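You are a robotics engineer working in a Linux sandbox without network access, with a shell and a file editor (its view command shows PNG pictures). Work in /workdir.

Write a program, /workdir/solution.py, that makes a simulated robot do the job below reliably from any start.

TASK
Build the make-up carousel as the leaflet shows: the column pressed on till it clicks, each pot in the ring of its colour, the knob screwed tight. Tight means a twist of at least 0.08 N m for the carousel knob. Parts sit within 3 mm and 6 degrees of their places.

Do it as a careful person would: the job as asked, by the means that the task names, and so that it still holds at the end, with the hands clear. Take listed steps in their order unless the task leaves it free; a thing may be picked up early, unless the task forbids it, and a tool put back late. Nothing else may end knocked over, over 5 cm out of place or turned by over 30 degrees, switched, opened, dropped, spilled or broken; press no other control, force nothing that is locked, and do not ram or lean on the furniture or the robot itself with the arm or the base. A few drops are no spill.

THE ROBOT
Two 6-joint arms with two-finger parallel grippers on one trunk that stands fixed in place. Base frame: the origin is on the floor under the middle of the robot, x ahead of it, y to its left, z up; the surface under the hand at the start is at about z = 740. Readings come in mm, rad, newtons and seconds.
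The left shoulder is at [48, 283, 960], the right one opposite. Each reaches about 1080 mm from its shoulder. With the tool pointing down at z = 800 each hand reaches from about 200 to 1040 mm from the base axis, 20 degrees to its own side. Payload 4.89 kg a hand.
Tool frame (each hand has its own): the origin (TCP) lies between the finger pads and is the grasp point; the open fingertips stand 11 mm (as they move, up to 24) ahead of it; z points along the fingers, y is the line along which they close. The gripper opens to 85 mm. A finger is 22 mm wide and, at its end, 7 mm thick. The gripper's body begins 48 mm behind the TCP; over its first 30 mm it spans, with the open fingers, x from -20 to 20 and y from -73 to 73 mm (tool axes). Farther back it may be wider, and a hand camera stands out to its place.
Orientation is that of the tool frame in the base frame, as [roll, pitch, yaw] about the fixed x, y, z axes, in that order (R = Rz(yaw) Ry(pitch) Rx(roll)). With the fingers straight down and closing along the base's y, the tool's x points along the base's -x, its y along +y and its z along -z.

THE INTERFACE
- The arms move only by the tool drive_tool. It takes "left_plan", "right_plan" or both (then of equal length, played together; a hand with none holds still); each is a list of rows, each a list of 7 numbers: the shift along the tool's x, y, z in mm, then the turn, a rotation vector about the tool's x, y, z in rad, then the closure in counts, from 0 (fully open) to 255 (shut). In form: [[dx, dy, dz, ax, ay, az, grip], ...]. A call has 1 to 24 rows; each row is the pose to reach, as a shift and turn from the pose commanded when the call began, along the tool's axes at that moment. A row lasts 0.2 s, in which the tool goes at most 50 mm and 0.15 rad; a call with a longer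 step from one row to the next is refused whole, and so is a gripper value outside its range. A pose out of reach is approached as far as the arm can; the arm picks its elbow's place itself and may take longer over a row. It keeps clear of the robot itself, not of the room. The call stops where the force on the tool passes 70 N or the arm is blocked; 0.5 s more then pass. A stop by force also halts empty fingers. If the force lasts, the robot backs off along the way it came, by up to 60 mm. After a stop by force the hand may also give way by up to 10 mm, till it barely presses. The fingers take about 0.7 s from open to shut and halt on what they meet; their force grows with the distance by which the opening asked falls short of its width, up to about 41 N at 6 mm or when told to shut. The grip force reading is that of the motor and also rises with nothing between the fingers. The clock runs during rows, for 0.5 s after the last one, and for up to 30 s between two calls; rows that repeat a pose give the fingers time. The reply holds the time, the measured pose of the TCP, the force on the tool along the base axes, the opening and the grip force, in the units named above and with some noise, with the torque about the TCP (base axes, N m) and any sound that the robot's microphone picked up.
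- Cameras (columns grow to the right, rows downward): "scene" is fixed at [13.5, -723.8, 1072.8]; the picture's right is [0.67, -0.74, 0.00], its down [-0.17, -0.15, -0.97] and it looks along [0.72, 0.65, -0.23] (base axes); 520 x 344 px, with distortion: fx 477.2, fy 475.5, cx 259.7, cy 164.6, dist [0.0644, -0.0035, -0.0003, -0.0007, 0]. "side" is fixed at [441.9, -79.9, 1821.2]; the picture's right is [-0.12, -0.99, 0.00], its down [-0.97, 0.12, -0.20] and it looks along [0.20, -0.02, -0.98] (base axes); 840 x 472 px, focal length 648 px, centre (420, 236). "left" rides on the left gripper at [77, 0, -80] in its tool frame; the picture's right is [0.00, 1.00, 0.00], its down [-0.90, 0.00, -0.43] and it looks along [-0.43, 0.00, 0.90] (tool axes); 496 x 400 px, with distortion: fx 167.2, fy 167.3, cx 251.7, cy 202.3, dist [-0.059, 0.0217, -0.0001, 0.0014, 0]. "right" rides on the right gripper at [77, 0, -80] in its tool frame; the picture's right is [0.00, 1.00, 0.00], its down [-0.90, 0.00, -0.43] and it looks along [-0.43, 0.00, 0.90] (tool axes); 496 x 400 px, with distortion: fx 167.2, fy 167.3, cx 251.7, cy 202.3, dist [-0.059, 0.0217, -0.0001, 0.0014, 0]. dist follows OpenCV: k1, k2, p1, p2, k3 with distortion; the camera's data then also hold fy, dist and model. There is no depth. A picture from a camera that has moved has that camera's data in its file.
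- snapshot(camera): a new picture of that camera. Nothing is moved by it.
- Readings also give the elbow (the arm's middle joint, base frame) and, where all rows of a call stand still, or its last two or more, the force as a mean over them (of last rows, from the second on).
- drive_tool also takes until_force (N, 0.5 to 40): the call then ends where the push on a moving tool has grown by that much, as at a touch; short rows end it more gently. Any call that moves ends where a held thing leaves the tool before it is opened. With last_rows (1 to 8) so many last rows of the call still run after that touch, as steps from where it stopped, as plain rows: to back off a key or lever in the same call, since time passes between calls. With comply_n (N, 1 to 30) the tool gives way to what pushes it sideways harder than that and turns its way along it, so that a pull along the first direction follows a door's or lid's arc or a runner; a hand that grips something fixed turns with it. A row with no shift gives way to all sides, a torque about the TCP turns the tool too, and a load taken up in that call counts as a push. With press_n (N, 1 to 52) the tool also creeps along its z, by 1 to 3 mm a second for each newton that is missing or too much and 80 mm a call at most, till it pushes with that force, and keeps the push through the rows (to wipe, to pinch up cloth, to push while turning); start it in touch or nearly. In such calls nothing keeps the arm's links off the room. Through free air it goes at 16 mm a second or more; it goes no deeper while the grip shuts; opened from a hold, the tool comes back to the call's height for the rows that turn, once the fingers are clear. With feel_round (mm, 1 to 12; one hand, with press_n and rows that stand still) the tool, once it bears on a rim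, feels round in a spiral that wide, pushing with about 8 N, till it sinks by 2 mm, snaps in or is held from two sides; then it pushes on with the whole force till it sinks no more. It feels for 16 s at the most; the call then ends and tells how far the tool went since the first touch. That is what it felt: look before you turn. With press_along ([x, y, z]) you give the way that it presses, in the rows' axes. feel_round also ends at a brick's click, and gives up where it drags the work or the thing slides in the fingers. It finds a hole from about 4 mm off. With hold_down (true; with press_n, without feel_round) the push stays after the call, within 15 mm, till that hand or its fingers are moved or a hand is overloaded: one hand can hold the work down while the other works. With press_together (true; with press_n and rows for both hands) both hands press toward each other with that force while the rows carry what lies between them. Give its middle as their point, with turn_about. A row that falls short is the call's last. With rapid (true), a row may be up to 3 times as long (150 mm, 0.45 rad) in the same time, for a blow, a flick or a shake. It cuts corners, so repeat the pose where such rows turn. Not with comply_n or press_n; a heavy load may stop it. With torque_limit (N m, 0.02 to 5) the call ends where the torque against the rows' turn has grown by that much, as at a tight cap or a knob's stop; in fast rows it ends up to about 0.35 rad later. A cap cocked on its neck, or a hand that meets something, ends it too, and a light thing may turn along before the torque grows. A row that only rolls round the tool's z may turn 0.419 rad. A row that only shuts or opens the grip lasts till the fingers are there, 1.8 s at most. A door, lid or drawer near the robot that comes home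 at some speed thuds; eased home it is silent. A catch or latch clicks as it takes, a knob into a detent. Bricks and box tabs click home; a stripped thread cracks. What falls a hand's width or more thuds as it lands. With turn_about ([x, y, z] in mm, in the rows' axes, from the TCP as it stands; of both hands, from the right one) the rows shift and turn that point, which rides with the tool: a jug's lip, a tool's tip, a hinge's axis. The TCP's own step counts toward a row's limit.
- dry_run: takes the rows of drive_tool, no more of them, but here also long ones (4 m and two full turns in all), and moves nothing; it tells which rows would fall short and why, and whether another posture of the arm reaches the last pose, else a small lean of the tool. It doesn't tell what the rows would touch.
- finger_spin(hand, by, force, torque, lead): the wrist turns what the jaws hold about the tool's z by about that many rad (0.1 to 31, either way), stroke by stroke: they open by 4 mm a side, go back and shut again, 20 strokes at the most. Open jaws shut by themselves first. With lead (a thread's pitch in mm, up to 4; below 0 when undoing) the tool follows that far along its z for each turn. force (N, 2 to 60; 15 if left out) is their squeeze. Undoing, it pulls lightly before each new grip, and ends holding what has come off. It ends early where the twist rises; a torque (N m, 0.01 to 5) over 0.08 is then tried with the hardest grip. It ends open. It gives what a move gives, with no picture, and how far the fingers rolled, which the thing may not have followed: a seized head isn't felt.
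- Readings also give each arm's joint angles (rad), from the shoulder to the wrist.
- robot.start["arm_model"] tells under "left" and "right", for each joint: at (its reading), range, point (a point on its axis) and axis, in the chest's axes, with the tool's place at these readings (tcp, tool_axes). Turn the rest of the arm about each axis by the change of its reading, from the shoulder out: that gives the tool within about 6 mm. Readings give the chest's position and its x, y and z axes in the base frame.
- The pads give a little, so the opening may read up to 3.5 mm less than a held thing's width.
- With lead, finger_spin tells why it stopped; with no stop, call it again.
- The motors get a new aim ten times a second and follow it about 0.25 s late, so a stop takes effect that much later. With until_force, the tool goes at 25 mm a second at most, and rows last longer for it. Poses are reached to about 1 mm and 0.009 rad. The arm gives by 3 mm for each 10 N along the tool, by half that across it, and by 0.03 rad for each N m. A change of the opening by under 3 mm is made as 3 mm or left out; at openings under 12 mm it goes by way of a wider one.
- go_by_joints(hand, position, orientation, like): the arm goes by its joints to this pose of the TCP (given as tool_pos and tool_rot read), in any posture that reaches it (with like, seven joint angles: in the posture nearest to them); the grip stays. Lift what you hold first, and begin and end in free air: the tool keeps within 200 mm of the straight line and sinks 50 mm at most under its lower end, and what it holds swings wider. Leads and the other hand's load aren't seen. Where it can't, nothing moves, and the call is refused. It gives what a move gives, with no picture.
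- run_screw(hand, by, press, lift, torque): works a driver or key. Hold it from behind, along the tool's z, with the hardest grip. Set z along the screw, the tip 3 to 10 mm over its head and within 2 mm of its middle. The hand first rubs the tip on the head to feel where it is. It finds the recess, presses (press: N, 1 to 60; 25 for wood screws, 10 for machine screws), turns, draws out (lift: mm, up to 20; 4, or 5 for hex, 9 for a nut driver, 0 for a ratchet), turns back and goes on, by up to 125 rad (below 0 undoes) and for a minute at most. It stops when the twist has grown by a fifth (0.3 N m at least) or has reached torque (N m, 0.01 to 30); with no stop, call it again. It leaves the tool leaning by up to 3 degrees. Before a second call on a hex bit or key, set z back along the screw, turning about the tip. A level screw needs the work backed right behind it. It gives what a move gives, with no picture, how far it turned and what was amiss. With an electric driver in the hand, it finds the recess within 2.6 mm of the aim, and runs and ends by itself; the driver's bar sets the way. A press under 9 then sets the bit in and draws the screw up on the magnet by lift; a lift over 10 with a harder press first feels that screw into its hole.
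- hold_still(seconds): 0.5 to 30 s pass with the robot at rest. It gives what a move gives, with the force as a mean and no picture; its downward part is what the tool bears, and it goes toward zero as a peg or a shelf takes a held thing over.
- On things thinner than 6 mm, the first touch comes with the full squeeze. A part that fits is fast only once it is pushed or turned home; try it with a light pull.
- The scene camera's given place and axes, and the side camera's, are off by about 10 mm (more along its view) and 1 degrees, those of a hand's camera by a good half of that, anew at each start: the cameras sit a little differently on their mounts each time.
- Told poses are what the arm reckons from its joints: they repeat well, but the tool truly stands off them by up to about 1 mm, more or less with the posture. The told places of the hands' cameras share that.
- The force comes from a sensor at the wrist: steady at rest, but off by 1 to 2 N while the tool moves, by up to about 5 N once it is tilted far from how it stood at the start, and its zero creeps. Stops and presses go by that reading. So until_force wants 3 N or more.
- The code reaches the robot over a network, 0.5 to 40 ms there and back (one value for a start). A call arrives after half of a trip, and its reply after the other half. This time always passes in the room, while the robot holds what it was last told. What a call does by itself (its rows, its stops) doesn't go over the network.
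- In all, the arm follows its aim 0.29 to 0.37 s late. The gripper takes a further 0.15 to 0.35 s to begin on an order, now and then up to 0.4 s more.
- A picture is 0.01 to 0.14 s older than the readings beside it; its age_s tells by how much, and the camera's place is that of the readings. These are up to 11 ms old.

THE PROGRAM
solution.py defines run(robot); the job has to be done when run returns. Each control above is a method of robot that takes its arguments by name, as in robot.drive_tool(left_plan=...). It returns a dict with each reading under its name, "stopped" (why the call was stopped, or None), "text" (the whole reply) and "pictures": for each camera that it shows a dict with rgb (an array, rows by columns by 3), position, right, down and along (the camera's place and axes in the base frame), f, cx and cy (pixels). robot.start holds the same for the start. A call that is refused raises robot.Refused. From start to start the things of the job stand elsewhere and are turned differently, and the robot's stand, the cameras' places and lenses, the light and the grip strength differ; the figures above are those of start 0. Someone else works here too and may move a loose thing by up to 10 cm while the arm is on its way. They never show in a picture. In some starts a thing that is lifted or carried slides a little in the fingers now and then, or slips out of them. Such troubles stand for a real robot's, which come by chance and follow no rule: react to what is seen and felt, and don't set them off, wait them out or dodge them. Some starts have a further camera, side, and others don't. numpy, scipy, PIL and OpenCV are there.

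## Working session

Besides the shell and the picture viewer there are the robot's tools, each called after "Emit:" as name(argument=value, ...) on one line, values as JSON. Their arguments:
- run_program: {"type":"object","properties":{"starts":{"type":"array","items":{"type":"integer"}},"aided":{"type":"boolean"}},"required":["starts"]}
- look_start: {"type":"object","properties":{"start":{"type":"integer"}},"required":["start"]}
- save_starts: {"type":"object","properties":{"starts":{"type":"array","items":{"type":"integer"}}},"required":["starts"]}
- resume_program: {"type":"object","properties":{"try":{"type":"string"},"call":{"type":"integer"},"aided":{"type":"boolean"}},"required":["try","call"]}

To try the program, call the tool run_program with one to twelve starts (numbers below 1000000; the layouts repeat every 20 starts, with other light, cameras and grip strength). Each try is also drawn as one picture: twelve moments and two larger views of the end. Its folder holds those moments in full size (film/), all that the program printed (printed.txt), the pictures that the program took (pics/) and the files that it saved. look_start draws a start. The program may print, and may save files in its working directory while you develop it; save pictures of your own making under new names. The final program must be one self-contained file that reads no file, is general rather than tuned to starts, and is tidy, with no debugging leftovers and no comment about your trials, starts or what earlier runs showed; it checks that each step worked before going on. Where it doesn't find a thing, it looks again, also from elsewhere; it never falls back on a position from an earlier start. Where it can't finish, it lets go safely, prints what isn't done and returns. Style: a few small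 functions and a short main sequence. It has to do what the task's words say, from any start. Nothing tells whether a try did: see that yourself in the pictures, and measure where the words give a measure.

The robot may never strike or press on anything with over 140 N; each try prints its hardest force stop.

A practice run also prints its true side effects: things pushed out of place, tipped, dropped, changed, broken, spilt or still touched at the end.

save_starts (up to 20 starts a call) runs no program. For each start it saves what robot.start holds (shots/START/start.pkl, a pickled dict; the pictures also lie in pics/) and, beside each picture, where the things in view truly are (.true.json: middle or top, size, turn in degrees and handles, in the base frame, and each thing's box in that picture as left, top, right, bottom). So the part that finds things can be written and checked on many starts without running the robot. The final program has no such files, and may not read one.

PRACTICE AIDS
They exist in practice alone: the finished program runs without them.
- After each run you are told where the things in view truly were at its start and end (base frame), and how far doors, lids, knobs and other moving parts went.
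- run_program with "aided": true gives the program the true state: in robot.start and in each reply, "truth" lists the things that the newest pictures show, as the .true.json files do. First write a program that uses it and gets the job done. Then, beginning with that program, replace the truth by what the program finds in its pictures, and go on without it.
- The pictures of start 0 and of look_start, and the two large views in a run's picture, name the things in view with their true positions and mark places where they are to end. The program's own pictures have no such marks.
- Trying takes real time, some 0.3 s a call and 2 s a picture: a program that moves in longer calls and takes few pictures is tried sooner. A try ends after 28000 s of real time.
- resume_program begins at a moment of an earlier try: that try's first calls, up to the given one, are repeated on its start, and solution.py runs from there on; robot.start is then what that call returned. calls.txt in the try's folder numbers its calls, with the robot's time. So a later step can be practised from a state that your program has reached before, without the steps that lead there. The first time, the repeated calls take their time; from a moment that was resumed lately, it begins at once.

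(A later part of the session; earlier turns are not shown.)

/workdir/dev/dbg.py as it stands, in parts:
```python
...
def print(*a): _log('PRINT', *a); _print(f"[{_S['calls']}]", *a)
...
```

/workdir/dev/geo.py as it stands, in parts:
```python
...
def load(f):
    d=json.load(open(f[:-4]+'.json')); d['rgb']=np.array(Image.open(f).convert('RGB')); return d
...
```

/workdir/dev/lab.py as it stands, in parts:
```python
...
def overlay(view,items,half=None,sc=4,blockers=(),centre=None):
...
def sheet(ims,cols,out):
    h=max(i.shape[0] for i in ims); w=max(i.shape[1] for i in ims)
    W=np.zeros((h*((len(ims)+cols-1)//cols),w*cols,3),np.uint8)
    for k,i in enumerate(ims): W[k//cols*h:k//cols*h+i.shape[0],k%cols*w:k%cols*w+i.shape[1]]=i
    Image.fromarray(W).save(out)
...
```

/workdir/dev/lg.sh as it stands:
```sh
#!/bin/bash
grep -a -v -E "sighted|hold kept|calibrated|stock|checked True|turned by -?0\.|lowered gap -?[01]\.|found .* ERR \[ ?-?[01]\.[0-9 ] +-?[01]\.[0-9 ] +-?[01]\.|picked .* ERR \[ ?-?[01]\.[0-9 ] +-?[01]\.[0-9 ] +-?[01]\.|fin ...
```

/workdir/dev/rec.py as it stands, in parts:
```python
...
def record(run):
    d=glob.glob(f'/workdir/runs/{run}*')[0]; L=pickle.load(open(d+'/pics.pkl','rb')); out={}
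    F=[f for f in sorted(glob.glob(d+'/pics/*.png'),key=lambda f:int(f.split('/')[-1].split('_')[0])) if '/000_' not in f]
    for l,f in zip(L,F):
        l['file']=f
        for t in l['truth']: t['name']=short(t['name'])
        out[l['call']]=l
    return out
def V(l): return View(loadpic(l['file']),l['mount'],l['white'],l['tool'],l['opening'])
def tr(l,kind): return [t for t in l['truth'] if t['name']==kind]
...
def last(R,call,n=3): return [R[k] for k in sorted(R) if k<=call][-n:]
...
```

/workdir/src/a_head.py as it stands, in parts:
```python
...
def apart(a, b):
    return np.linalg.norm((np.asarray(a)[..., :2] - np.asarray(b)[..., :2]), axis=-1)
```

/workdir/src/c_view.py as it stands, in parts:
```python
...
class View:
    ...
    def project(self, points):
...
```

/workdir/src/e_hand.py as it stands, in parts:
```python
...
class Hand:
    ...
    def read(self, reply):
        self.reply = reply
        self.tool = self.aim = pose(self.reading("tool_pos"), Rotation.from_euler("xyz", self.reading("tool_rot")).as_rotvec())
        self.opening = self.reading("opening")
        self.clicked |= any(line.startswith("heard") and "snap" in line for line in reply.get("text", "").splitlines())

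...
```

Emit:
run_program(starts=[120,141,162,129,150,172,134,155,176,138,159,193], aided=true)

```text
start 120: the program ran to its end; ended at 921 s after 459 calls; force stops 0; side effects: none; picture: runs/020_start120/film.png
truly, at the start (base frame, mm): carousel foot middle [645.0, -39.0, 774.0], turned 17.0 degrees; bearing ring middle [517.0, -46.0, 755.0], turned -87.0 degrees; large carousel tray middle [756.0, 238.0, 771.0], turned -94.0 degrees; tray divider middle [790.0, 12.0, 771.0], turned 0.0 degrees; tray divider middle [790.0, -36.0, 771.0], turned 0.0 degrees; tray divider middle [790.0, -84.0, 771.0], turned 0.0 degrees; tray divider middle [790.0, -132.0, 771.0], turned 0.0 degrees; small carousel tray middle [736.0, -364.0, 773.0], turned -156.0 degrees; teal brush pot middle [504.0, -254.0, 762.0], turned 121.0 degrees; purple brush pot middle [630.0, -174.0, 772.0], turned -93.0 degrees; yellow brush pot middle [538.0, -439.0, 764.0], turned 99.0 degrees; carousel column middle [560.0, 165.0, 817.0], turned -90.0 degrees; carousel knob middle [448.0, 213.0, 755.0], turned 122.0 degrees; carousel parts board middle [675.0, -60.0, 750.0], turned -90.0 degrees
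truly, at the end (base frame, mm): carousel foot middle [645.0, -39.0, 774.0], turned 17.0 degrees; bearing ring middle [645.0, -38.0, 771.0], turned -88.0 degrees; large carousel tray middle [644.0, -38.0, 801.0], turned -102.0 degrees; tray divider middle [656.0, 13.0, 805.0], turned 78.0 degrees; tray divider middle [634.0, -89.0, 805.0], turned 78.0 degrees; tray divider middle [593.0, -27.0, 805.0], turned -12.0 degrees; tray divider middle [696.0, -49.0, 805.0], turned -12.0 degrees; small carousel tray middle [644.0, -38.0, 912.0], turned -76.0 degrees; teal brush pot middle [602.0, -49.0, 908.0], turned 136.0 degrees; purple brush pot middle [674.0, -69.0, 915.0], turned 161.0 degrees; yellow brush pot middle [656.0, 4.0, 911.0], turned 155.0 degrees; carousel column middle [644.0, -38.0, 881.0], turned -84.0 degrees; carousel knob middle [644.0, -38.0, 954.0], turned 119.0 degrees
[193] Trouble: the divider doesn't sit right.
[459] The carousel is built.

start 141: the program ran to its end; ended at 890 s after 446 calls; force stops 0; side effects: none; picture: runs/020_start141/film.png
truly, at the start (base frame, mm): carousel foot middle [606.0, -62.0, 774.0], turned 81.0 degrees; bearing ring middle [560.0, 90.0, 755.0], turned -90.0 degrees; large carousel tray middle [726.0, 218.0, 771.0], turned 60.0 degrees; tray divider middle [790.0, 12.0, 771.0], turned 0.0 degrees; tray divider middle [790.0, -36.0, 771.0], turned 0.0 degrees; tray divider middle [790.0, -84.0, 771.0], turned 0.0 degrees; tray divider middle [790.0, -132.0, 771.0], turned 0.0 degrees; small carousel tray middle [670.0, -301.0, 773.0], turned -7.0 degrees; teal brush pot middle [537.0, -245.0, 765.0], turned -70.0 degrees; purple brush pot middle [661.0, -462.0, 757.0], turned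 7.0 degrees; yellow brush pot middle [475.0, -434.0, 760.0], turned 86.0 degrees; carousel column middle [560.0, 165.0, 817.0], turned -90.0 degrees; carousel knob middle [389.0, 224.0, 755.0], turned -31.0 degrees; carousel parts board middle [675.0, -60.0, 750.0], turned -90.0 degrees
truly, at the end (base frame, mm): carousel foot middle [606.0, -62.0, 774.0], turned 81.0 degrees; bearing ring middle [606.0, -62.0, 771.0], turned -165.0 degrees; large carousel tray middle [606.0, -62.0, 801.0], turned 51.0 degrees; tray divider middle [639.0, -21.0, 805.0], turned 51.0 degrees; tray divider middle [572.0, -102.0, 805.0], turned 51.0 degrees; tray divider middle [565.0, -28.0, 805.0], turned -39.0 degrees; tray divider middle [647.0, -95.0, 805.0], turned -39.0 degrees; small carousel tray middle [606.0, -62.0, 912.0], turned -17.0 degrees; teal brush pot middle [594.0, -103.0, 908.0], turned -12.0 degrees; purple brush pot middle [649.0, -52.0, 915.0], turned -18.0 degrees; yellow brush pot middle [576.0, -30.0, 911.0], turned 41.0 degrees; carousel column middle [606.0, -62.0, 881.0], turned -98.0 degrees; carousel knob middle [606.0, -62.0, 954.0], turned -36.0 degrees
[446] The carousel is built.

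start 162: the program ran to its end; ended at 1094 s after 555 calls; force stops 0; side effects: none; picture: runs/020_start162/film.png
truly, at the start (base frame, mm): carousel foot middle [630.0, -194.0, 774.0], turned -93.0 degrees; bearing ring middle [747.0, -171.0, 755.0], turned -80.0 degrees; large carousel tray middle [811.0, 170.0, 771.0], turned -168.0 degrees; tray divider middle [890.0, -88.0, 771.0], turned 0.0 degrees; tray divider middle [890.0, -136.0, 771.0], turned 0.0 degrees; tray divider middle [890.0, -184.0, 771.0], turned 0.0 degrees; tray divider middle [890.0, -232.0, 771.0], turned 0.0 degrees; small carousel tray middle [831.0, -443.0, 773.0], turned -127.0 degrees; teal brush pot middle [670.0, -310.0, 765.0], turned -90.0 degrees; purple brush pot middle [629.0, -376.0, 772.0], turned 10.0 degrees; yellow brush pot middle [673.0, -535.0, 765.0], turned 105.0 degrees; carousel column middle [660.0, 65.0, 817.0], turned -90.0 degrees; carousel knob middle [538.0, 169.0, 755.0], turned -138.0 degrees; carousel parts board middle [775.0, -160.0, 750.0], turned -90.0 degrees
truly, at the end (base frame, mm): carousel foot middle [681.0, -71.0, 774.0], turned -98.0 degrees; bearing ring middle [681.0, -71.0, 771.0], turned -36.0 degrees; large carousel tray middle [681.0, -70.0, 801.0], turned -169.0 degrees; tray divider middle [630.0, -81.0, 805.0], turned 12.0 degrees; tray divider middle [691.0, -121.0, 805.0], turned -79.0 degrees; tray divider middle [671.0, -20.0, 805.0], turned -78.0 degrees; tray divider middle [733.0, -60.0, 805.0], turned 11.0 degrees; small carousel tray middle [831.0, -443.0, 773.0], turned -127.0 degrees; teal brush pot middle [670.0, -310.0, 765.0], turned -90.0 degrees; purple brush pot middle [629.0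, -376.0, 772.0], turned 10.0 degrees; yellow brush pot middle [673.0, -535.0, 765.0], turned 104.0 degrees; carousel column middle [669.0, 27.0, 814.0], turned -74.0 degrees; carousel knob middle [538.0, 169.0, 755.0], turned -138.0 degrees
[255] Trouble: the column slipped out of the fingers.
[311] Trouble: the column is not to be found.
[367] Trouble: the column is not to be found.
[429] Trouble: the column is not to be found.
[491] Trouble: the column is not to be found.
[553] Trouble: the column is not to be found.
[555] Not done: the knob is not screwed tight. Parts not fitted: column, small tray, yellow, purple, teal, knob.

start 129: the program ran to its end; ended at 716 s after 428 calls; force stops 0; side effects: none; picture: runs/020_start129/film.png
truly, at the start (base frame, mm): carousel foot middle [635.0, -60.0, 774.0], turned -90.0 degrees; bearing ring middle [517.0, -94.0, 755.0], turned -72.0 degrees; large carousel tray middle [727.0, 264.0, 771.0], turned -96.0 degrees; tray divider middle [790.0, 12.0, 771.0], turned 0.0 degrees; tray divider middle [790.0, -36.0, 771.0], turned 0.0 degrees; tray divider middle [790.0, -84.0, 771.0], turned 0.0 degrees; tray divider middle [790.0, -132.0, 771.0], turned 0.0 degrees; small carousel tray middle [704.0, -360.0, 773.0], turned 108.0 degrees; teal brush pot middle [504.0, -223.0, 763.0], turned 42.0 degrees; purple brush pot middle [631.0, -166.0, 772.0], turned 55.0 degrees; yellow brush pot middle [471.0, -348.0, 760.0], turned 73.0 degrees; carousel column middle [560.0, 165.0, 817.0], turned -90.0 degrees; carousel knob middle [522.0, 265.0, 763.0], turned -18.0 degrees; carousel parts board middle [675.0, -60.0, 750.0], turned -90.0 degrees
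truly, at the end (base frame, mm): carousel foot middle [634.0, -26.0, 774.0], turned -90.0 degrees; bearing ring middle [634.0, -26.0, 771.0], turned -75.0 degrees; large carousel tray middle [634.0, -25.0, 801.0], turned -100.0 degrees; tray divider middle [643.0, 27.0, 805.0], turned 81.0 degrees; tray divider middle [625.0, -77.0, 805.0], turned 80.0 degrees; tray divider middle [582.0, -16.0, 805.0], turned -10.0 degrees; tray divider middle [686.0, -34.0, 805.0], turned -10.0 degrees; small carousel tray middle [634.0, -25.0, 912.0], turned 117.0 degrees; teal brush pot middle [673.0, -5.0, 908.0], turned 62.0 degrees; purple brush pot middle [597.0, 0.0, 915.0], turned -8.0 degrees; yellow brush pot middle [632.0, -68.0, 911.0], turned 159.0 degrees; carousel column middle [634.0, -25.0, 881.0], turned -87.0 degrees; carousel knob middle [634.0, -25.0, 960.0], turned -21.0 degrees; carousel parts board middle [675.0, -60.0, 750.0], turned -90.0 degrees; carousel leaflet middle [970.0, -60.0, 873.0], turned -90.0 degrees
[176] Trouble: the divider slipped out of the fingers.
[350] Trouble: the purple is no longer where it was.
[428] Trouble: the left arm cannot reach far enough.
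[428] Trouble: the left arm cannot reach far enough.
[428] Trouble: the left arm cannot reach far enough.
[428] Trouble: the left arm cannot reach far enough.
[428] Trouble: the left arm cannot reach far enough.
[428] Trouble: the left arm cannot reach far enough.
[428] Trouble: the left arm cannot reach far enough.
[428] Trouble: the left arm cannot reach far enough.
[428] Trouble: the left arm cannot reach far enough.
[428] Trouble: the left arm cannot reach far enough.
[428] Trouble: the left arm cannot reach far enough.
[428] Trouble: the left arm cannot reach far enough.
[428] Not done: the knob is not screwed tight. Parts not fitted: none.

start 150: the program ran to its end; ended at 877 s after 443 calls; force stops 0; side effects: none; picture: runs/020_start150/film.png
truly, at the start (base frame, mm): carousel foot middle [682.0, -60.0, 774.0], turned -89.0 degrees; bearing ring middle [678.0, -180.0, 755.0], turned -81.0 degrees; large carousel tray middle [758.0, 253.0, 771.0], turned 117.0 degrees; tray divider middle [836.0, 14.0, 771.0], turned 1.0 degrees; tray divider middle [837.0, -34.0, 771.0], turned 1.0 degrees; tray divider middle [837.0, -82.0, 771.0], turned 1.0 degrees; tray divider middle [838.0, -130.0, 771.0], turned 1.0 degrees; small carousel tray middle [813.0, -306.0, 773.0], turned -171.0 degrees; teal brush pot middle [554.0, -166.0, 763.0], turned 50.0 degrees; purple brush pot middle [654.0, -259.0, 772.0], turned 151.0 degrees; yellow brush pot middle [632.0, -438.0, 764.0], turned 22.0 degrees; carousel column middle [604.0, 164.0, 817.0], turned -89.0 degrees; carousel knob middle [578.0, 216.0, 763.0], turned -4.0 degrees; carousel parts board middle [722.0, -59.0, 750.0], turned -89.0 degrees
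truly, at the end (base frame, mm): carousel foot middle [682.0, -60.0, 774.0], turned -89.0 degrees; bearing ring middle [683.0, -60.0, 771.0], turned -6.0 degrees; large carousel tray middle [682.0, -61.0, 801.0], turned 105.0 degrees; tray divider middle [668.0, -9.0, 805.0], turned -75.0 degrees; tray divider middle [631.0, -74.0, 805.0], turned 15.0 degrees; tray divider middle [696.0, -112.0, 805.0], turned -75.0 degrees; tray divider middle [733.0, -47.0, 805.0], turned 15.0 degrees; small carousel tray middle [683.0, -61.0, 912.0], turned 179.0 degrees; teal brush pot middle [683.0, -17.0, 908.0], turned -35.0 degrees; purple brush pot middle [645.0, -82.0, 915.0], turned 167.0 degrees; yellow brush pot middle [721.0, -84.0, 911.0], turned 45.0 degrees; carousel column middle [682.0, -61.0, 881.0], turned -103.0 degrees; carousel knob middle [682.0, -61.0, 954.0], turned -25.0 degrees
[292] Trouble: the yellow is no longer where it was.
[443] The carousel is built.

start 172: the program ran to its end; ended at 894 s after 444 calls; force stops 0; side effects: none; picture: runs/020_start172/film.png
truly, at the start (base frame, mm): carousel foot middle [615.0, -10.0, 774.0], turned 1.0 degrees; bearing ring middle [649.0, 109.0, 755.0], turned -147.0 degrees; large carousel tray middle [709.0, 293.0, 771.0], turned 0.0 degrees; tray divider middle [801.0, 34.0, 771.0], turned -1.0 degrees; tray divider middle [801.0, -14.0, 771.0], turned -1.0 degrees; tray divider middle [800.0, -62.0, 771.0], turned -1.0 degrees; tray divider middle [800.0, -110.0, 771.0], turned -1.0 degrees; small carousel tray middle [748.0, -286.0, 773.0], turned 38.0 degrees; teal brush pot middle [549.0, -197.0, 765.0], turned -136.0 degrees; purple brush pot middle [578.0, -267.0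, 772.0], turned -91.0 degrees; yellow brush pot middle [583.0, -381.0, 768.0], turned 100.0 degrees; carousel column middle [573.0, 190.0, 817.0], turned -91.0 degrees; carousel knob middle [533.0, 307.0, 763.0], turned -133.0 degrees; carousel parts board middle [685.0, -36.0, 750.0], turned -91.0 degrees
truly, at the end (base frame, mm): carousel foot middle [615.0, -10.0, 774.0], turned 1.0 degrees; bearing ring middle [616.0, -10.0, 771.0], turned -125.0 degrees; large carousel tray middle [615.0, -10.0, 801.0], turned -4.0 degrees; tray divider middle [668.0, -13.0, 805.0], turned -4.0 degrees; tray divider middle [612.0, -61.0, 805.0], turned 86.0 degrees; tray divider middle [563.0, -6.0, 805.0], turned -4.0 degrees; tray divider middle [618.0, 43.0, 805.0], turned 87.0 degrees; small carousel tray middle [614.0, -10.0, 912.0], turned 36.0 degrees; teal brush pot middle [640.0, -45.0, 908.0], turned -175.0 degrees; purple brush pot middle [633.0, 31.0, 915.0], turned 46.0 degrees; yellow brush pot middle [571.0, -14.0, 911.0], turned 109.0 degrees; carousel column middle [615.0, -10.0, 881.0], turned -99.0 degrees; carousel knob middle [615.0, -10.0, 954.0], turned -131.0 degrees
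[73] Trouble: the bearing is no longer where it was.
[444] The carousel is built.

start 134: the program ran to its end; ended at 698 s after 418 calls; force stops 0; side effects: none; picture: runs/020_start134/film.png
truly, at the start (base frame, mm): carousel foot middle [569.0, -114.0, 774.0], turned -106.0 degrees; bearing ring middle [552.0, 37.0, 755.0], turned -88.0 degrees; large carousel tray middle [708.0, 164.0, 771.0], turned 5.0 degrees; tray divider middle [785.0, -32.0, 771.0], turned 2.0 degrees; tray divider middle [786.0, -80.0, 771.0], turned 2.0 degrees; tray divider middle [788.0, -128.0, 771.0], turned 2.0 degrees; tray divider middle [790.0, -176.0, 771.0], turned 2.0 degrees; small carousel tray middle [741.0, -331.0, 773.0], turned -88.0 degrees; teal brush pot middle [533.0, -282.0, 765.0], turned -94.0 degrees; purple brush pot middle [651.0, -449.0, 772.0], turned 158.0 degrees; yellow brush pot middle [509.0, -385.0, 765.0], turned 92.0 degrees; carousel column middle [549.0, 112.0, 817.0], turned -88.0 degrees; carousel knob middle [550.0, 241.0, 763.0], turned 49.0 degrees; carousel parts board middle [672.0, -108.0, 750.0], turned -88.0 degrees
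truly, at the end (base frame, mm): carousel foot middle [587.0, -112.0, 774.0], turned -107.0 degrees; bearing ring middle [587.0, -112.0, 771.0], turned -126.0 degrees; large carousel tray middle [588.0, -112.0, 801.0], turned 6.0 degrees; tray divider middle [582.0, -60.0, 805.0], turned -83.0 degrees; tray divider middle [594.0, -165.0, 805.0], turned -83.0 degrees; tray divider middle [536.0, -118.0, 805.0], turned 6.0 degrees; tray divider middle [641.0, -107.0, 805.0], turned 6.0 degrees; small carousel tray middle [588.0, -112.0, 912.0], turned -92.0 degrees; teal brush pot middle [544.0, -111.0, 908.0], turned -127.0 degrees; purple brush pot middle [609.0, -151.0, 915.0], turned 111.0 degrees; yellow brush pot middle [611.0, -75.0, 911.0], turned 150.0 degrees; carousel column middle [588.0, -112.0, 881.0], turned -98.0 degrees; carousel knob middle [588.0, -112.0, 961.0], turned 45.0 degrees; carousel parts board middle [672.0, -108.0, 750.0], turned -88.0 degrees; carousel leaflet middle [970.0, -110.0, 873.0], turned -90.0 degrees
[94] Trouble: the bearing slipped out of the fingers.
[418] Trouble: the left arm cannot reach far enough.
[418] Trouble: the left arm cannot reach far enough.
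[418] Trouble: the left arm cannot reach far enough.
[418] Trouble: the left arm cannot reach far enough.
[418] Trouble: the left arm cannot reach far enough.
[418] Trouble: the left arm cannot reach far enough.
[418] Trouble: the left arm cannot reach far enough.
[418] Trouble: the left arm cannot reach far enough.
[418] Trouble: the left arm cannot reach far enough.
[418] Trouble: the left arm cannot reach far enough.
[418] Trouble: the left arm cannot reach far enough.
[418] Trouble: the left arm cannot reach far enough.
[418] Not done: the knob is not screwed tight. Parts not fitted: none.

start 155: the program ran to its end; ended at 934 s after 462 calls; force stops 0; side effects: none; picture: runs/020_start155/film.png
truly, at the start (base frame, mm): carousel foot middle [551.0, -24.0, 774.0], turned 67.0 degrees; bearing ring middle [560.0, 140.0, 755.0], turned -90.0 degrees; large carousel tray middle [725.0, 257.0, 771.0], turned 26.0 degrees; tray divider middle [790.0, 62.0, 771.0], turned 0.0 degrees; tray divider middle [790.0, 14.0, 771.0], turned 0.0 degrees; tray divider middle [790.0, -34.0, 771.0], turned 0.0 degrees; tray divider middle [790.0, -82.0, 771.0], turned 0.0 degrees; small carousel tray middle [758.0, -291.0, 773.0], turned -115.0 degrees; teal brush pot middle [581.0, -167.0, 765.0], turned 148.0 degrees; purple brush pot middle [570.0, -242.0, 772.0], turned -90.0 degrees; yellow brush pot middle [619.0, -323.0, 768.0], turned 177.0 degrees; carousel column middle [560.0, 215.0, 817.0], turned -90.0 degrees; carousel knob middle [454.0, 294.0, 755.0], turned -8.0 degrees; carousel parts board middle [675.0, -10.0, 750.0], turned -90.0 degrees
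truly, at the end (base frame, mm): carousel foot middle [581.0, -19.0, 774.0], turned 67.0 degrees; bearing ring middle [581.0, -19.0, 771.0], turned -152.0 degrees; large carousel tray middle [580.0, -19.0, 801.0], turned 55.0 degrees; tray divider middle [610.0, 24.0, 805.0], turned 55.0 degrees; tray divider middle [551.0, -62.0, 805.0], turned 55.0 degrees; tray divider middle [624.0, -49.0, 805.0], turned -35.0 degrees; tray divider middle [537.0, 11.0, 805.0], turned -35.0 degrees; small carousel tray middle [581.0, -18.0, 912.0], turned -119.0 degrees; teal brush pot middle [542.0, 3.0, 908.0], turned 43.0 degrees; purple brush pot middle [582.0, -62.0, 915.0], turned -100.0 degrees; yellow brush pot middle [618.0, 4.0, 911.0], turned -152.0 degrees; carousel column middle [580.0, -19.0, 881.0], turned -96.0 degrees; carousel knob middle [580.0, -19.0, 954.0], turned 170.0 degrees
[113] Trouble: the large tray is no longer where it was.
[462] The carousel is built.

start 176: the program ran to its end; ended at 902 s after 444 calls; force stops 0; side effects: none; picture: runs/020_start176/film.png
truly, at the start (base frame, mm): carousel foot middle [744.0, -168.0, 774.0], turned -90.0 degrees; bearing ring middle [622.0, -199.0, 755.0], turned 100.0 degrees; large carousel tray middle [823.0, 106.0, 771.0], turned 170.0 degrees; tray divider middle [899.0, -95.0, 771.0], turned 0.0 degrees; tray divider middle [899.0, -143.0, 771.0], turned 0.0 degrees; tray divider middle [899.0, -191.0, 771.0], turned 0.0 degrees; tray divider middle [900.0, -239.0, 771.0], turned 0.0 degrees; small carousel tray middle [846.0, -392.0, 773.0], turned -90.0 degrees; teal brush pot middle [680.0, -336.0, 765.0], turned -139.0 degrees; purple brush pot middle [819.0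, -517.0, 772.0], turned 41.0 degrees; yellow brush pot middle [714.0, -423.0, 768.0], turned 37.0 degrees; carousel column middle [668.0, 57.0, 817.0], turned -90.0 degrees; carousel knob middle [647.0, 110.0, 763.0], turned 150.0 degrees; carousel parts board middle [784.0, -167.0, 750.0], turned -90.0 degrees
truly, at the end (base frame, mm): carousel foot middle [689.0, -81.0, 774.0], turned -90.0 degrees; bearing ring middle [690.0, -81.0, 771.0], turned 67.0 degrees; large carousel tray middle [689.0, -80.0, 801.0], turned 150.0 degrees; tray divider middle [643.0, -54.0, 805.0], turned -30.0 degrees; tray divider middle [663.0, -127.0, 805.0], turned 60.0 degrees; tray divider middle [715.0, -34.0, 805.0], turned 60.0 degrees; tray divider middle [734.0, -106.0, 805.0], turned -30.0 degrees; small carousel tray middle [689.0, -80.0, 912.0], turned -108.0 degrees; teal brush pot middle [648.0, -66.0, 908.0], turned -157.0 degrees; purple brush pot middle [698.0, -124.0, 915.0], turned -37.0 degrees; yellow brush pot middle [722.0, -51.0, 911.0], turned 108.0 degrees; carousel column middle [689.0, -80.0, 881.0], turned -105.0 degrees; carousel knob middle [689.0, -80.0, 954.0], turned 132.0 degrees
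[444] The carousel is built.

start 138: the program ran to its end; ended at 645 s after 377 calls; force stops 0; side effects: none; picture: runs/020_start138/film.png
truly, at the start (base frame, mm): carousel foot middle [576.0, -68.0, 774.0], turned 46.0 degrees; bearing ring middle [529.0, 83.0, 755.0], turned -5.0 degrees; large carousel tray middle [715.0, 175.0, 771.0], turned -90.0 degrees; tray divider middle [790.0, 12.0, 771.0], turned 0.0 degrees; tray divider middle [790.0, -36.0, 771.0], turned 0.0 degrees; tray divider middle [790.0, -84.0, 771.0], turned 0.0 degrees; tray divider middle [790.0, -132.0, 771.0], turned 0.0 degrees; small carousel tray middle [735.0, -285.0, 773.0], turned -90.0 degrees; teal brush pot middle [592.0, -232.0, 765.0], turned -163.0 degrees; purple brush pot middle [546.0, -294.0, 772.0], turned 88.0 degrees; yellow brush pot middle [595.0, -442.0, 760.0], turned 109.0 degrees; carousel column middle [560.0, 165.0, 817.0], turned -90.0 degrees; carousel knob middle [575.0, 270.0, 763.0], turned -50.0 degrees; carousel parts board middle [675.0, -60.0, 750.0], turned -90.0 degrees
truly, at the end (base frame, mm): carousel foot middle [576.0, -67.0, 774.0], turned 46.0 degrees; bearing ring middle [575.0, -67.0, 771.0], turned -48.0 degrees; large carousel tray middle [575.0, -66.0, 801.0], turned -89.0 degrees; tray divider middle [574.0, -15.0, 805.0], turned -88.0 degrees; tray divider middle [577.0, -118.0, 805.0], turned -89.0 degrees; tray divider middle [522.0, -68.0, 805.0], turned 1.0 degrees; tray divider middle [628.0, -65.0, 805.0], turned 1.0 degrees; small carousel tray middle [575.0, -66.0, 912.0], turned -103.0 degrees; teal brush pot middle [533.0, -56.0, 908.0], turned 122.0 degrees; purple brush pot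 middle [588.0, -108.0, 915.0], turned -30.0 degrees; yellow brush pot middle [606.0, -34.0, 911.0], turned 154.0 degrees; carousel column middle [575.0, -66.0, 881.0], turned -101.0 degrees; carousel knob middle [575.0, -66.0, 960.0], turned -57.0 degrees; carousel parts board middle [675.0, -60.0, 750.0], turned -90.0 degrees; carousel leaflet middle [970.0, -60.0, 873.0], turned -90.0 degrees
[377] Trouble: the left arm cannot reach far enough.
[377] Trouble: the left arm cannot reach far enough.
[377] Trouble: the left arm cannot reach far enough.
[377] Trouble: the left arm cannot reach far enough.
[377] Trouble: the left arm cannot reach far enough.
[377] Trouble: the left arm cannot reach far enough.
[377] Trouble: the left arm cannot reach far enough.
[377] Trouble: the left arm cannot reach far enough.
[377] Trouble: the left arm cannot reach far enough.
[377] Trouble: the left arm cannot reach far enough.
[377] Trouble: the left arm cannot reach far enough.
[377] Trouble: the left arm cannot reach far enough.
[377] Not done: the knob is not screwed tight. Parts not fitted: none.

start 159: the program ran to its end; ended at 323 s after 220 calls; force stops 0; side effects: none; picture: runs/020_start159/film.png
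truly, at the start (base frame, mm): carousel foot middle [506.0, -108.0, 774.0], turned -11.0 degrees; bearing ring middle [559.0, 18.0, 755.0], turned 2.0 degrees; large carousel tray middle [693.0, 195.0, 771.0], turned 91.0 degrees; tray divider middle [760.0, -23.0, 771.0], turned 0.0 degrees; tray divider middle [761.0, -71.0, 771.0], turned 0.0 degrees; tray divider middle [761.0, -119.0, 771.0], turned 0.0 degrees; tray divider middle [761.0, -167.0, 771.0], turned 0.0 degrees; small carousel tray middle [693.0, -382.0, 773.0], turned -19.0 degrees; teal brush pot middle [487.0, -263.0, 765.0], turned -66.0 degrees; purple brush pot middle [541.0, -327.0, 772.0], turned -90.0 degrees; yellow brush pot middle [344.0, -404.0, 760.0], turned 80.0 degrees; carousel column middle [530.0, 130.0, 817.0], turned -90.0 degrees; carousel knob middle [494.0, 188.0, 763.0], turned 126.0 degrees; carousel parts board middle [646.0, -95.0, 750.0], turned -90.0 degrees; carousel leaflet middle [920.0, -110.0, 873.0], turned -90.0 degrees
truly, at the end (base frame, mm): carousel foot middle [578.0, -98.0, 774.0], turned -12.0 degrees; bearing ring middle [578.0, -98.0, 771.0], turned -71.0 degrees; large carousel tray middle [573.0, -95.0, 813.0], turned 56.0 degrees; tray divider middle [760.0, -23.0, 771.0], turned 0.0 degrees; tray divider middle [761.0, -71.0, 771.0], turned 0.0 degrees; tray divider middle [761.0, -119.0, 771.0], turned 0.0 degrees; tray divider middle [761.0, -167.0, 771.0], turned 0.0 degrees; small carousel tray middle [693.0, -382.0, 773.0], turned -19.0 degrees; teal brush pot middle [487.0, -263.0, 765.0], turned -66.0 degrees; purple brush pot middle [541.0, -327.0, 772.0], turned -90.0 degrees; yellow brush pot middle [344.0, -404.0, 760.0], turned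 80.0 degrees; carousel column middle [530.0, 130.0, 817.0], turned -90.0 degrees; carousel knob middle [494.0, 188.0, 763.0], turned 126.0 degrees
[94] Trouble: the bearing slipped out of the fingers.
[126] Trouble: the large tray is no longer where it was.
[144] Trouble: the large tray slipped out of the fingers.
[164] Trouble: the carousel is not where it was.
[182] Trouble: the carousel is not where it was.
[200] Trouble: the carousel is not where it was.
[218] Trouble: the carousel is not where it was.
[220] Not done: the knob is not screwed tight. Parts not fitted: large tray, divider, divider, divider, divider, column, small tray, yellow, purple, teal, knob.

start 193: the program ran to its end; ended at 957 s after 478 calls; force stops 0; side effects: none; picture: runs/020_start193/film.png
truly, at the start (base frame, mm): carousel foot middle [483.0, -65.0, 774.0], turned 120.0 degrees; bearing ring middle [510.0, 90.0, 755.0], turned -90.0 degrees; large carousel tray middle [664.0, 234.0, 771.0], turned -172.0 degrees; tray divider middle [740.0, 12.0, 771.0], turned 0.0 degrees; tray divider middle [740.0, -36.0, 771.0], turned 0.0 degrees; tray divider middle [740.0, -84.0, 771.0], turned 0.0 degrees; tray divider middle [740.0, -132.0, 771.0], turned 0.0 degrees; small carousel tray middle [709.0, -280.0, 773.0], turned -10.0 degrees; teal brush pot middle [520.0, -210.0, 765.0], turned -90.0 degrees; purple brush pot middle [563.0, -292.0, 772.0], turned -90.0 degrees; yellow brush pot middle [590.0, -410.0, 768.0], turned 177.0 degrees; carousel column middle [510.0, 165.0, 817.0], turned -90.0 degrees; carousel knob middle [483.0, 357.0, 755.0], turned 45.0 degrees; carousel leaflet middle [920.0, -60.0, 873.0], turned -90.0 degrees; carousel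 parts board middle [625.0, -60.0, 750.0], turned -90.0 degrees
truly, at the end (base frame, mm): carousel foot middle [530.0, -27.0, 774.0], turned 120.0 degrees; bearing ring middle [531.0, -28.0, 771.0], turned -166.0 degrees; large carousel tray middle [530.0, -28.0, 801.0], turned 163.0 degrees; tray divider middle [545.0, 23.0, 805.0], turned -107.0 degrees; tray divider middle [515.0, -79.0, 805.0], turned -107.0 degrees; tray divider middle [480.0, -13.0, 805.0], turned -17.0 degrees; tray divider middle [581.0, -44.0, 805.0], turned -17.0 degrees; small carousel tray middle [530.0, -28.0, 912.0], turned -118.0 degrees; teal brush pot middle [490.0, -7.0, 908.0], turned -103.0 degrees; purple brush pot middle [531.0, -72.0, 915.0], turned -153.0 degrees; yellow brush pot middle [567.0, -5.0, 911.0], turned -153.0 degrees; carousel column middle [530.0, -28.0, 881.0], turned -109.0 degrees; carousel knob middle [530.0, -28.0, 954.0], turned 121.0 degrees
[478] The carousel is built.
```

```bash
cd /workdir; for s in 129 134 138; do echo "== $s"; dev/lg.sh 020_start$s 200 | grep -v "==== fit" | uniq -f2 | tail -12; done; grep -a -h "SLID\|left the tool" runs/020*/log.txt | cut -c1-220; grep -a -h "tightened\|END" runs/020*/log.txt | cut -c1-150
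```

```text
== 129
[ 176  284.6] PRINT Trouble: the divider slipped out of the fingers.
[ 213  343.0] hold SLID [0.9 0.5 3.5] at [581.8 -17.6 849.5] lean 0.1 ERR [ 0.8 -0.6  3.5] tt 0 yaw -9.0
[ 215  348.3] lowered gap 4.1 goal [581.5 -17.2 782. ] off [0.8 0.1] F [-0.2 -0.1  0.7]
[ 271  441.8] pressed 20 {} [634.3 -24.8 914.4] [-1.1 -1.5  3.6]
[ 275  448.3] pressed 30 {} [634.  -24.7 913.3] [ 0.8 -1.2  3.1]
[ 276  451.0]    reply drive_tool ['heard: snap'] [634.7 -25.5 911.7]
[ 279  454.9] pressed 40 {} [634.5 -25.2 911.8] [ 0.1 -2.2  3.3]
[ 350  568.6] PRINT Trouble: the purple is no longer where it was.
[ 426  713.2]    reply finger_spin ['fingers rolled: 6.283', 'strokes: 3']
[ 428  716.1] PRINT Trouble: the left arm cannot reach far enough.
[ 428  716.1] PRINT Not done: the knob is not screwed tight. Parts not fitted: none.
[ 428  716.1] END real 1343 s cpu 52 {'drive_tool': 1097, 'snapshot': 109, 'finger_spin': 69}
== 134
[  58  104.8] move aside foot [ 587.1 -111.1  748. ]
[  94  160.6]    reply drive_tool ['stopped in row 10 (left hand): the held thing left the tool; the commanded pose is now the measured one'] [573.9 -54.9 861.7]
[  94  160.6] PRINT Trouble: the bearing slipped out of the fingers.
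[ 279  459.8] pressed 20 {} [ 588.6 -112.6  914.2] [-0.9  0.1  4.2]
[ 280  462.5]    reply drive_tool ['heard: snap'] [ 588.6 -112.4  911.3]
[ 282  465.1] pressed 30 {} [ 588.6 -112.4  911.4] [-0.3  0.   4.1]
[ 416  695.4]    reply finger_spin ['fingers rolled: 6.283', 'strokes: 3']
[ 418  698.2] PRINT Trouble: the left arm cannot reach far enough.
[ 418  698.2] PRINT Not done: the knob is not screwed tight. Parts not fitted: none.
[ 418  698.2] END real 1231 s cpu 49 {'drive_tool': 1021, 'snapshot': 105, 'finger_spin': 46}
== 138
[  81  151.8]    reply drive_tool ['the left tool went since the first touch: [-1.0, 0.2, -0.6]', 'stopped in row 10 (left hand): it sank and bears again, or is held from two sides; the commanded pose
[  81  151.8] pressed 10 {'feel_round': 4} [576.3 -67.1 788.3] [-1.2  0.8  0.8]
[ 156  265.4] hold SLID [ 1.1 -0.5  4.5] at [567.6 -13.  848.5] lean 0.1 ERR [ 0.6 -1.   4.5] tt 0 yaw -81.0
[ 158  270.4] lowered gap 3.9 goal [568.1 -13.4 782. ] off [ 0.5 -1.4] F [ 0.6 -3.   2.6]
[ 237  400.0] pressed 20 {} [576.8 -66.5 914.7] [ 1.6 -0.7  3.5]
[ 238  402.7]    reply drive_tool ['heard: snap'] [577.5 -67.  911.8]
[ 240  405.3] pressed 30 {} [577.3 -66.8 911.9] [ 0.1 -2.   3.1]
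[ 365  603.8] found knob at [575.8 272.2 763.5] lean 0.0 ERR [0.8 2.2 0.5] tt 0 yaw -50.0 [0.37, 0.69, 0.64]
[ 375  641.8]    reply finger_spin ['fingers rolled: 6.283', 'strokes: 3']
[ 377  644.6] PRINT Trouble: the left arm cannot reach far enough.
[ 377  644.6] PRINT Not done: the knob is not screwed tight. Parts not fitted: none.
[ 377  644.6] END real 1251 s cpu 46 {'drive_tool': 1032, 'snapshot': 100, 'finger_spin': 64}
[ 369  595.0] hold SLID [0.8 0.1 2. ] at [602.8 -50.9 968. ] lean 0.2 ERR [0.8 0.1 2. ] tt 1 yaw 139.0
[  94  154.4] hold SLID [ 0.3 -0.3  4.7] at [634.3 -25.7 820.7] lean 0.1 ERR [0.3 0.3 4.7] tt 0 yaw -75.0
[ 176  284.6]    reply drive_tool ['stopped in row 4 (right hand): the held thing left the tool; the commanded pose is now the measured one'] [789.9  12.3 895.5]
[ 213  343.0] hold SLID [0.9 0.5 3.5] at [581.8 -17.6 849.5] lean 0.1 ERR [ 0.8 -0.6  3.5] tt 0 yaw -9.0
[  94  160.6]    reply drive_tool ['stopped in row 10 (left hand): the held thing left the tool; the commanded pose is now the measured one'] [573.9 -54.9 861.7]
[ 156  265.4] hold SLID [ 1.1 -0.5  4.5] at [567.6 -13.  848.5] lean 0.1 ERR [ 0.6 -1.   4.5] tt 0 yaw -81.0
[ 107  177.8] hold SLID [ 0.9 -0.7  3.2] at [682.9 -60.3 837.2] lean 0.3 ERR [0.9 0.7 3.2] tt 0 yaw 123.0
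[ 206  325.5] hold SLID [0.4 0.3 5.3] at [ 710.  -104.5  849.3] lean 0.1 ERR [-0.  -0.5  5.3] tt 0 yaw -58.0
[  94  160.7]    reply drive_tool ['stopped in row 5 (left hand): the held thing left the tool; the commanded pose is now the measured one'] [561.2   3.3 839.2]
[ 144  234.9]    reply drive_tool ['stopped in row 14 (left hand): the held thing left the tool; the commanded pose is now the measured one'] [577.6 -97.2 864.4]
[ 255  420.9]    reply drive_tool ['stopped in row 6 (left hand): the held thing left the tool; the commanded pose is now the measured one'] [665.6  31.2 944.3]
[ 196  321.6] hold SLID [-0.5 -0.2  2.1] at [476.5 -28.9 849.1] lean 0.2 ERR [-0.5  0.1  2.1] tt 0 yaw 2.0
[ 219  358.3] hold SLID [-0.2  0.2  4.5] at [531.7 -79.8 848.5] lean 0.1 ERR [-0.3  0.2  4.5] tt 0 yaw -88.0
[ 446  893.1] tightened True 0.36 yaw 0.40 helper 27.6 [-0.9 -1.7  3. ]
[ 459  921.1] END real 2293 s cpu 59 {'drive_tool': 1199, 'snapshot': 122, 'finger_spin': 887, 'go_by_joints': 9}
[ 428  716.1] END real 1343 s cpu 52 {'drive_tool': 1097, 'snapshot': 109, 'finger_spin': 69}
[ 418  698.2] END real 1231 s cpu 49 {'drive_tool': 1021, 'snapshot': 105, 'finger_spin': 46}
[ 377  644.6] END real 1251 s cpu 46 {'drive_tool': 1032, 'snapshot': 100, 'finger_spin': 64}
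[ 433  861.3] tightened True 0.45 yaw 0.42 helper 27.6 [-2.   3.3 -2.8]
[ 446  889.8] END real 2226 s cpu 48 {'drive_tool': 1182, 'snapshot': 105, 'finger_spin': 867, 'go_by_joints': 9}
[ 430  849.3] tightened True 0.3 yaw 0.49 helper 27.5 [-3.6 -3.4  1.7]
[ 443  876.9] END real 2197 s cpu 49 {'drive_tool': 1132, 'snapshot': 111, 'finger_spin': 882, 'go_by_joints': 9}
[ 449  906.1] tightened True 0.33 yaw 0.41 helper 27.3 [-2.3 -0.2 -0.8]
[ 462  934.3] END real 2280 s cpu 48 {'drive_tool': 1215, 'snapshot': 114, 'finger_spin': 880, 'go_by_joints': 9}
[ 220  322.6] END real 482 s cpu 27 {'drive_tool': 383, 'snapshot': 70}
[ 555 1093.7] END real 1767 s cpu 295 {'drive_tool': 1317, 'snapshot': 153}
[ 431  865.7] tightened True 0.36 yaw 0.40 helper 27.5 [ 0.5 -1.8  2.3]
[ 444  894.0] END real 2310 s cpu 48 {'drive_tool': 1192, 'snapshot': 116, 'finger_spin': 933, 'go_by_joints': 8}
[ 431  873.1] tightened True 0.48 yaw 0.43 helper 27.6 [-2.  -2.1  0.8]
[ 444  902.3] END real 2237 s cpu 48 {'drive_tool': 1145, 'snapshot': 116, 'finger_spin': 908, 'go_by_joints': 8}
[ 465  929.8] tightened True 0.31 yaw 0.43 helper 27.4 [-6.1  1.5 -0.8]
[ 478  957.4] END real 2468 s cpu 51 {'drive_tool': 1329, 'snapshot': 115, 'finger_spin': 950, 'go_by_joints': 10}
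```

```bash
cd /workdir && dev/lg.sh 020_start120 200 | sed -n 1,30p | grep -v "==== fit"; cat > dev/show.py <<'EOF'
exec(open('/workdir/dev/rec.py').read())
# usage: run:call:kind ...
ims=[]
for a in sys.argv[1:]:
    run,call,kind=a.split(':'); R=record(run)
    for l in last(R,int(call)):
        v=V(l); t=tr(l,kind); 
        ps=[p for k,p,f in l['parts'] if k==kind]
        t=min(t,key=lambda t:min(apart(t['centre'],p[:3,3]) for p in ps)) if t else None
        print(a,l['call'],t and {k:t[k] for k in ('centre','tilt','yaw','size')})
        ims.append(overlay(v,[],half=75,sc=3,centre=v.project(np.array(t['centre']) if t else ps[0][:3,3])))
sheet(ims,3,'/workdir/v.png')
EOF
python3 dev/show.py 020_start162:262:column "020_start159:152:large tray"; python3 -c "
import pickle;s=pickle.load(open('shots/0/start.pkl','rb'));print(s['arm_model']['left']['range'])"
```

```text
[ 193  304.4] checked False divider at [593.4 -30.4 805. ] lean 0.0 ERR [0.4 1.6 0. ] tt 0 yaw -6.0 [0.15, 0.26, 0.38]
[ 193  304.4] PRINT Trouble: the divider doesn't sit right.
[ 264  425.9] pressed 20 {} [644.6 -39.  914.7] [ 0.9 -0.3  2.8]
[ 265  428.5]    reply drive_tool ['heard: snap'] [644.9 -39.2 913.5]
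[ 268  432.1] pressed 30 {} [644.7 -39.  913.6] [ 1.1 -0.4  0.8]
[ 369  595.0] hold SLID [0.8 0.1 2. ] at [602.8 -50.9 968. ] lean 0.2 ERR [0.8 0.1 2. ] tt 1 yaw 139.0
[ 403  667.7]    reply finger_spin ['fingers rolled: 6.283', 'strokes: 3']
[ 422  704.1] helper swung [ 0.3  0.   0.   2.4  0.8 -1.5  0. ]
[ 435  878.0]    reply finger_spin ['fingers rolled: 1.623', 'strokes: 3', 'stopped: the twist at the wrist rose to the torque asked for']
[ 436  879.2] spun True [644.5 -37.6 974.8] [ 0.6 -0.2  0.3]
[ 446  893.1] tightened True 0.36 yaw 0.40 helper 27.6 [-0.9 -1.7  3. ]
[ 459  921.1] PRINT The carousel is built.
[ 459  921.1] END real 2293 s cpu 59 {'drive_tool': 1199, 'snapshot': 122, 'finger_spin': 887, 'go_by_joints': 9}
020_start162:262:column 258 {'centre': [669.0, 27.0, 814.0], 'tilt': 33, 'yaw': -74.0, 'size': [28.0, 28.0, 138.0]}
020_start162:262:column 260 {'centre': [669.0, 27.0, 814.0], 'tilt': 33, 'yaw': -74.0, 'size': [28.0, 28.0, 138.0]}
020_start162:262:column 262 {'centre': [669.0, 27.0, 814.0], 'tilt': 33, 'yaw': -74.0, 'size': [28.0, 28.0, 138.0]}
020_start159:152:large tray 148 {'centre': [573.0, -95.0, 813.0], 'tilt': 17, 'yaw': 56.0, 'size': [180.0, 180.0, 46.0]}
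020_start159:152:large tray 150 {'centre': [573.0, -95.0, 813.0], 'tilt': 17, 'yaw': 56.0, 'size': [180.0, 180.0, 46.0]}
020_start159:152:large tray 152 {'centre': [573.0, -95.0, 813.0], 'tilt': 17, 'yaw': 56.0, 'size': [180.0, 180.0, 46.0]}
[[-2.96706, 2.96706], [-1.65806, 1.95477], [0.0, 0.0], [0.03491, 2.86234], [-1.15192, 4.76475], [-2.96706, 2.96706], [-3.05433, 3.05433]]
```

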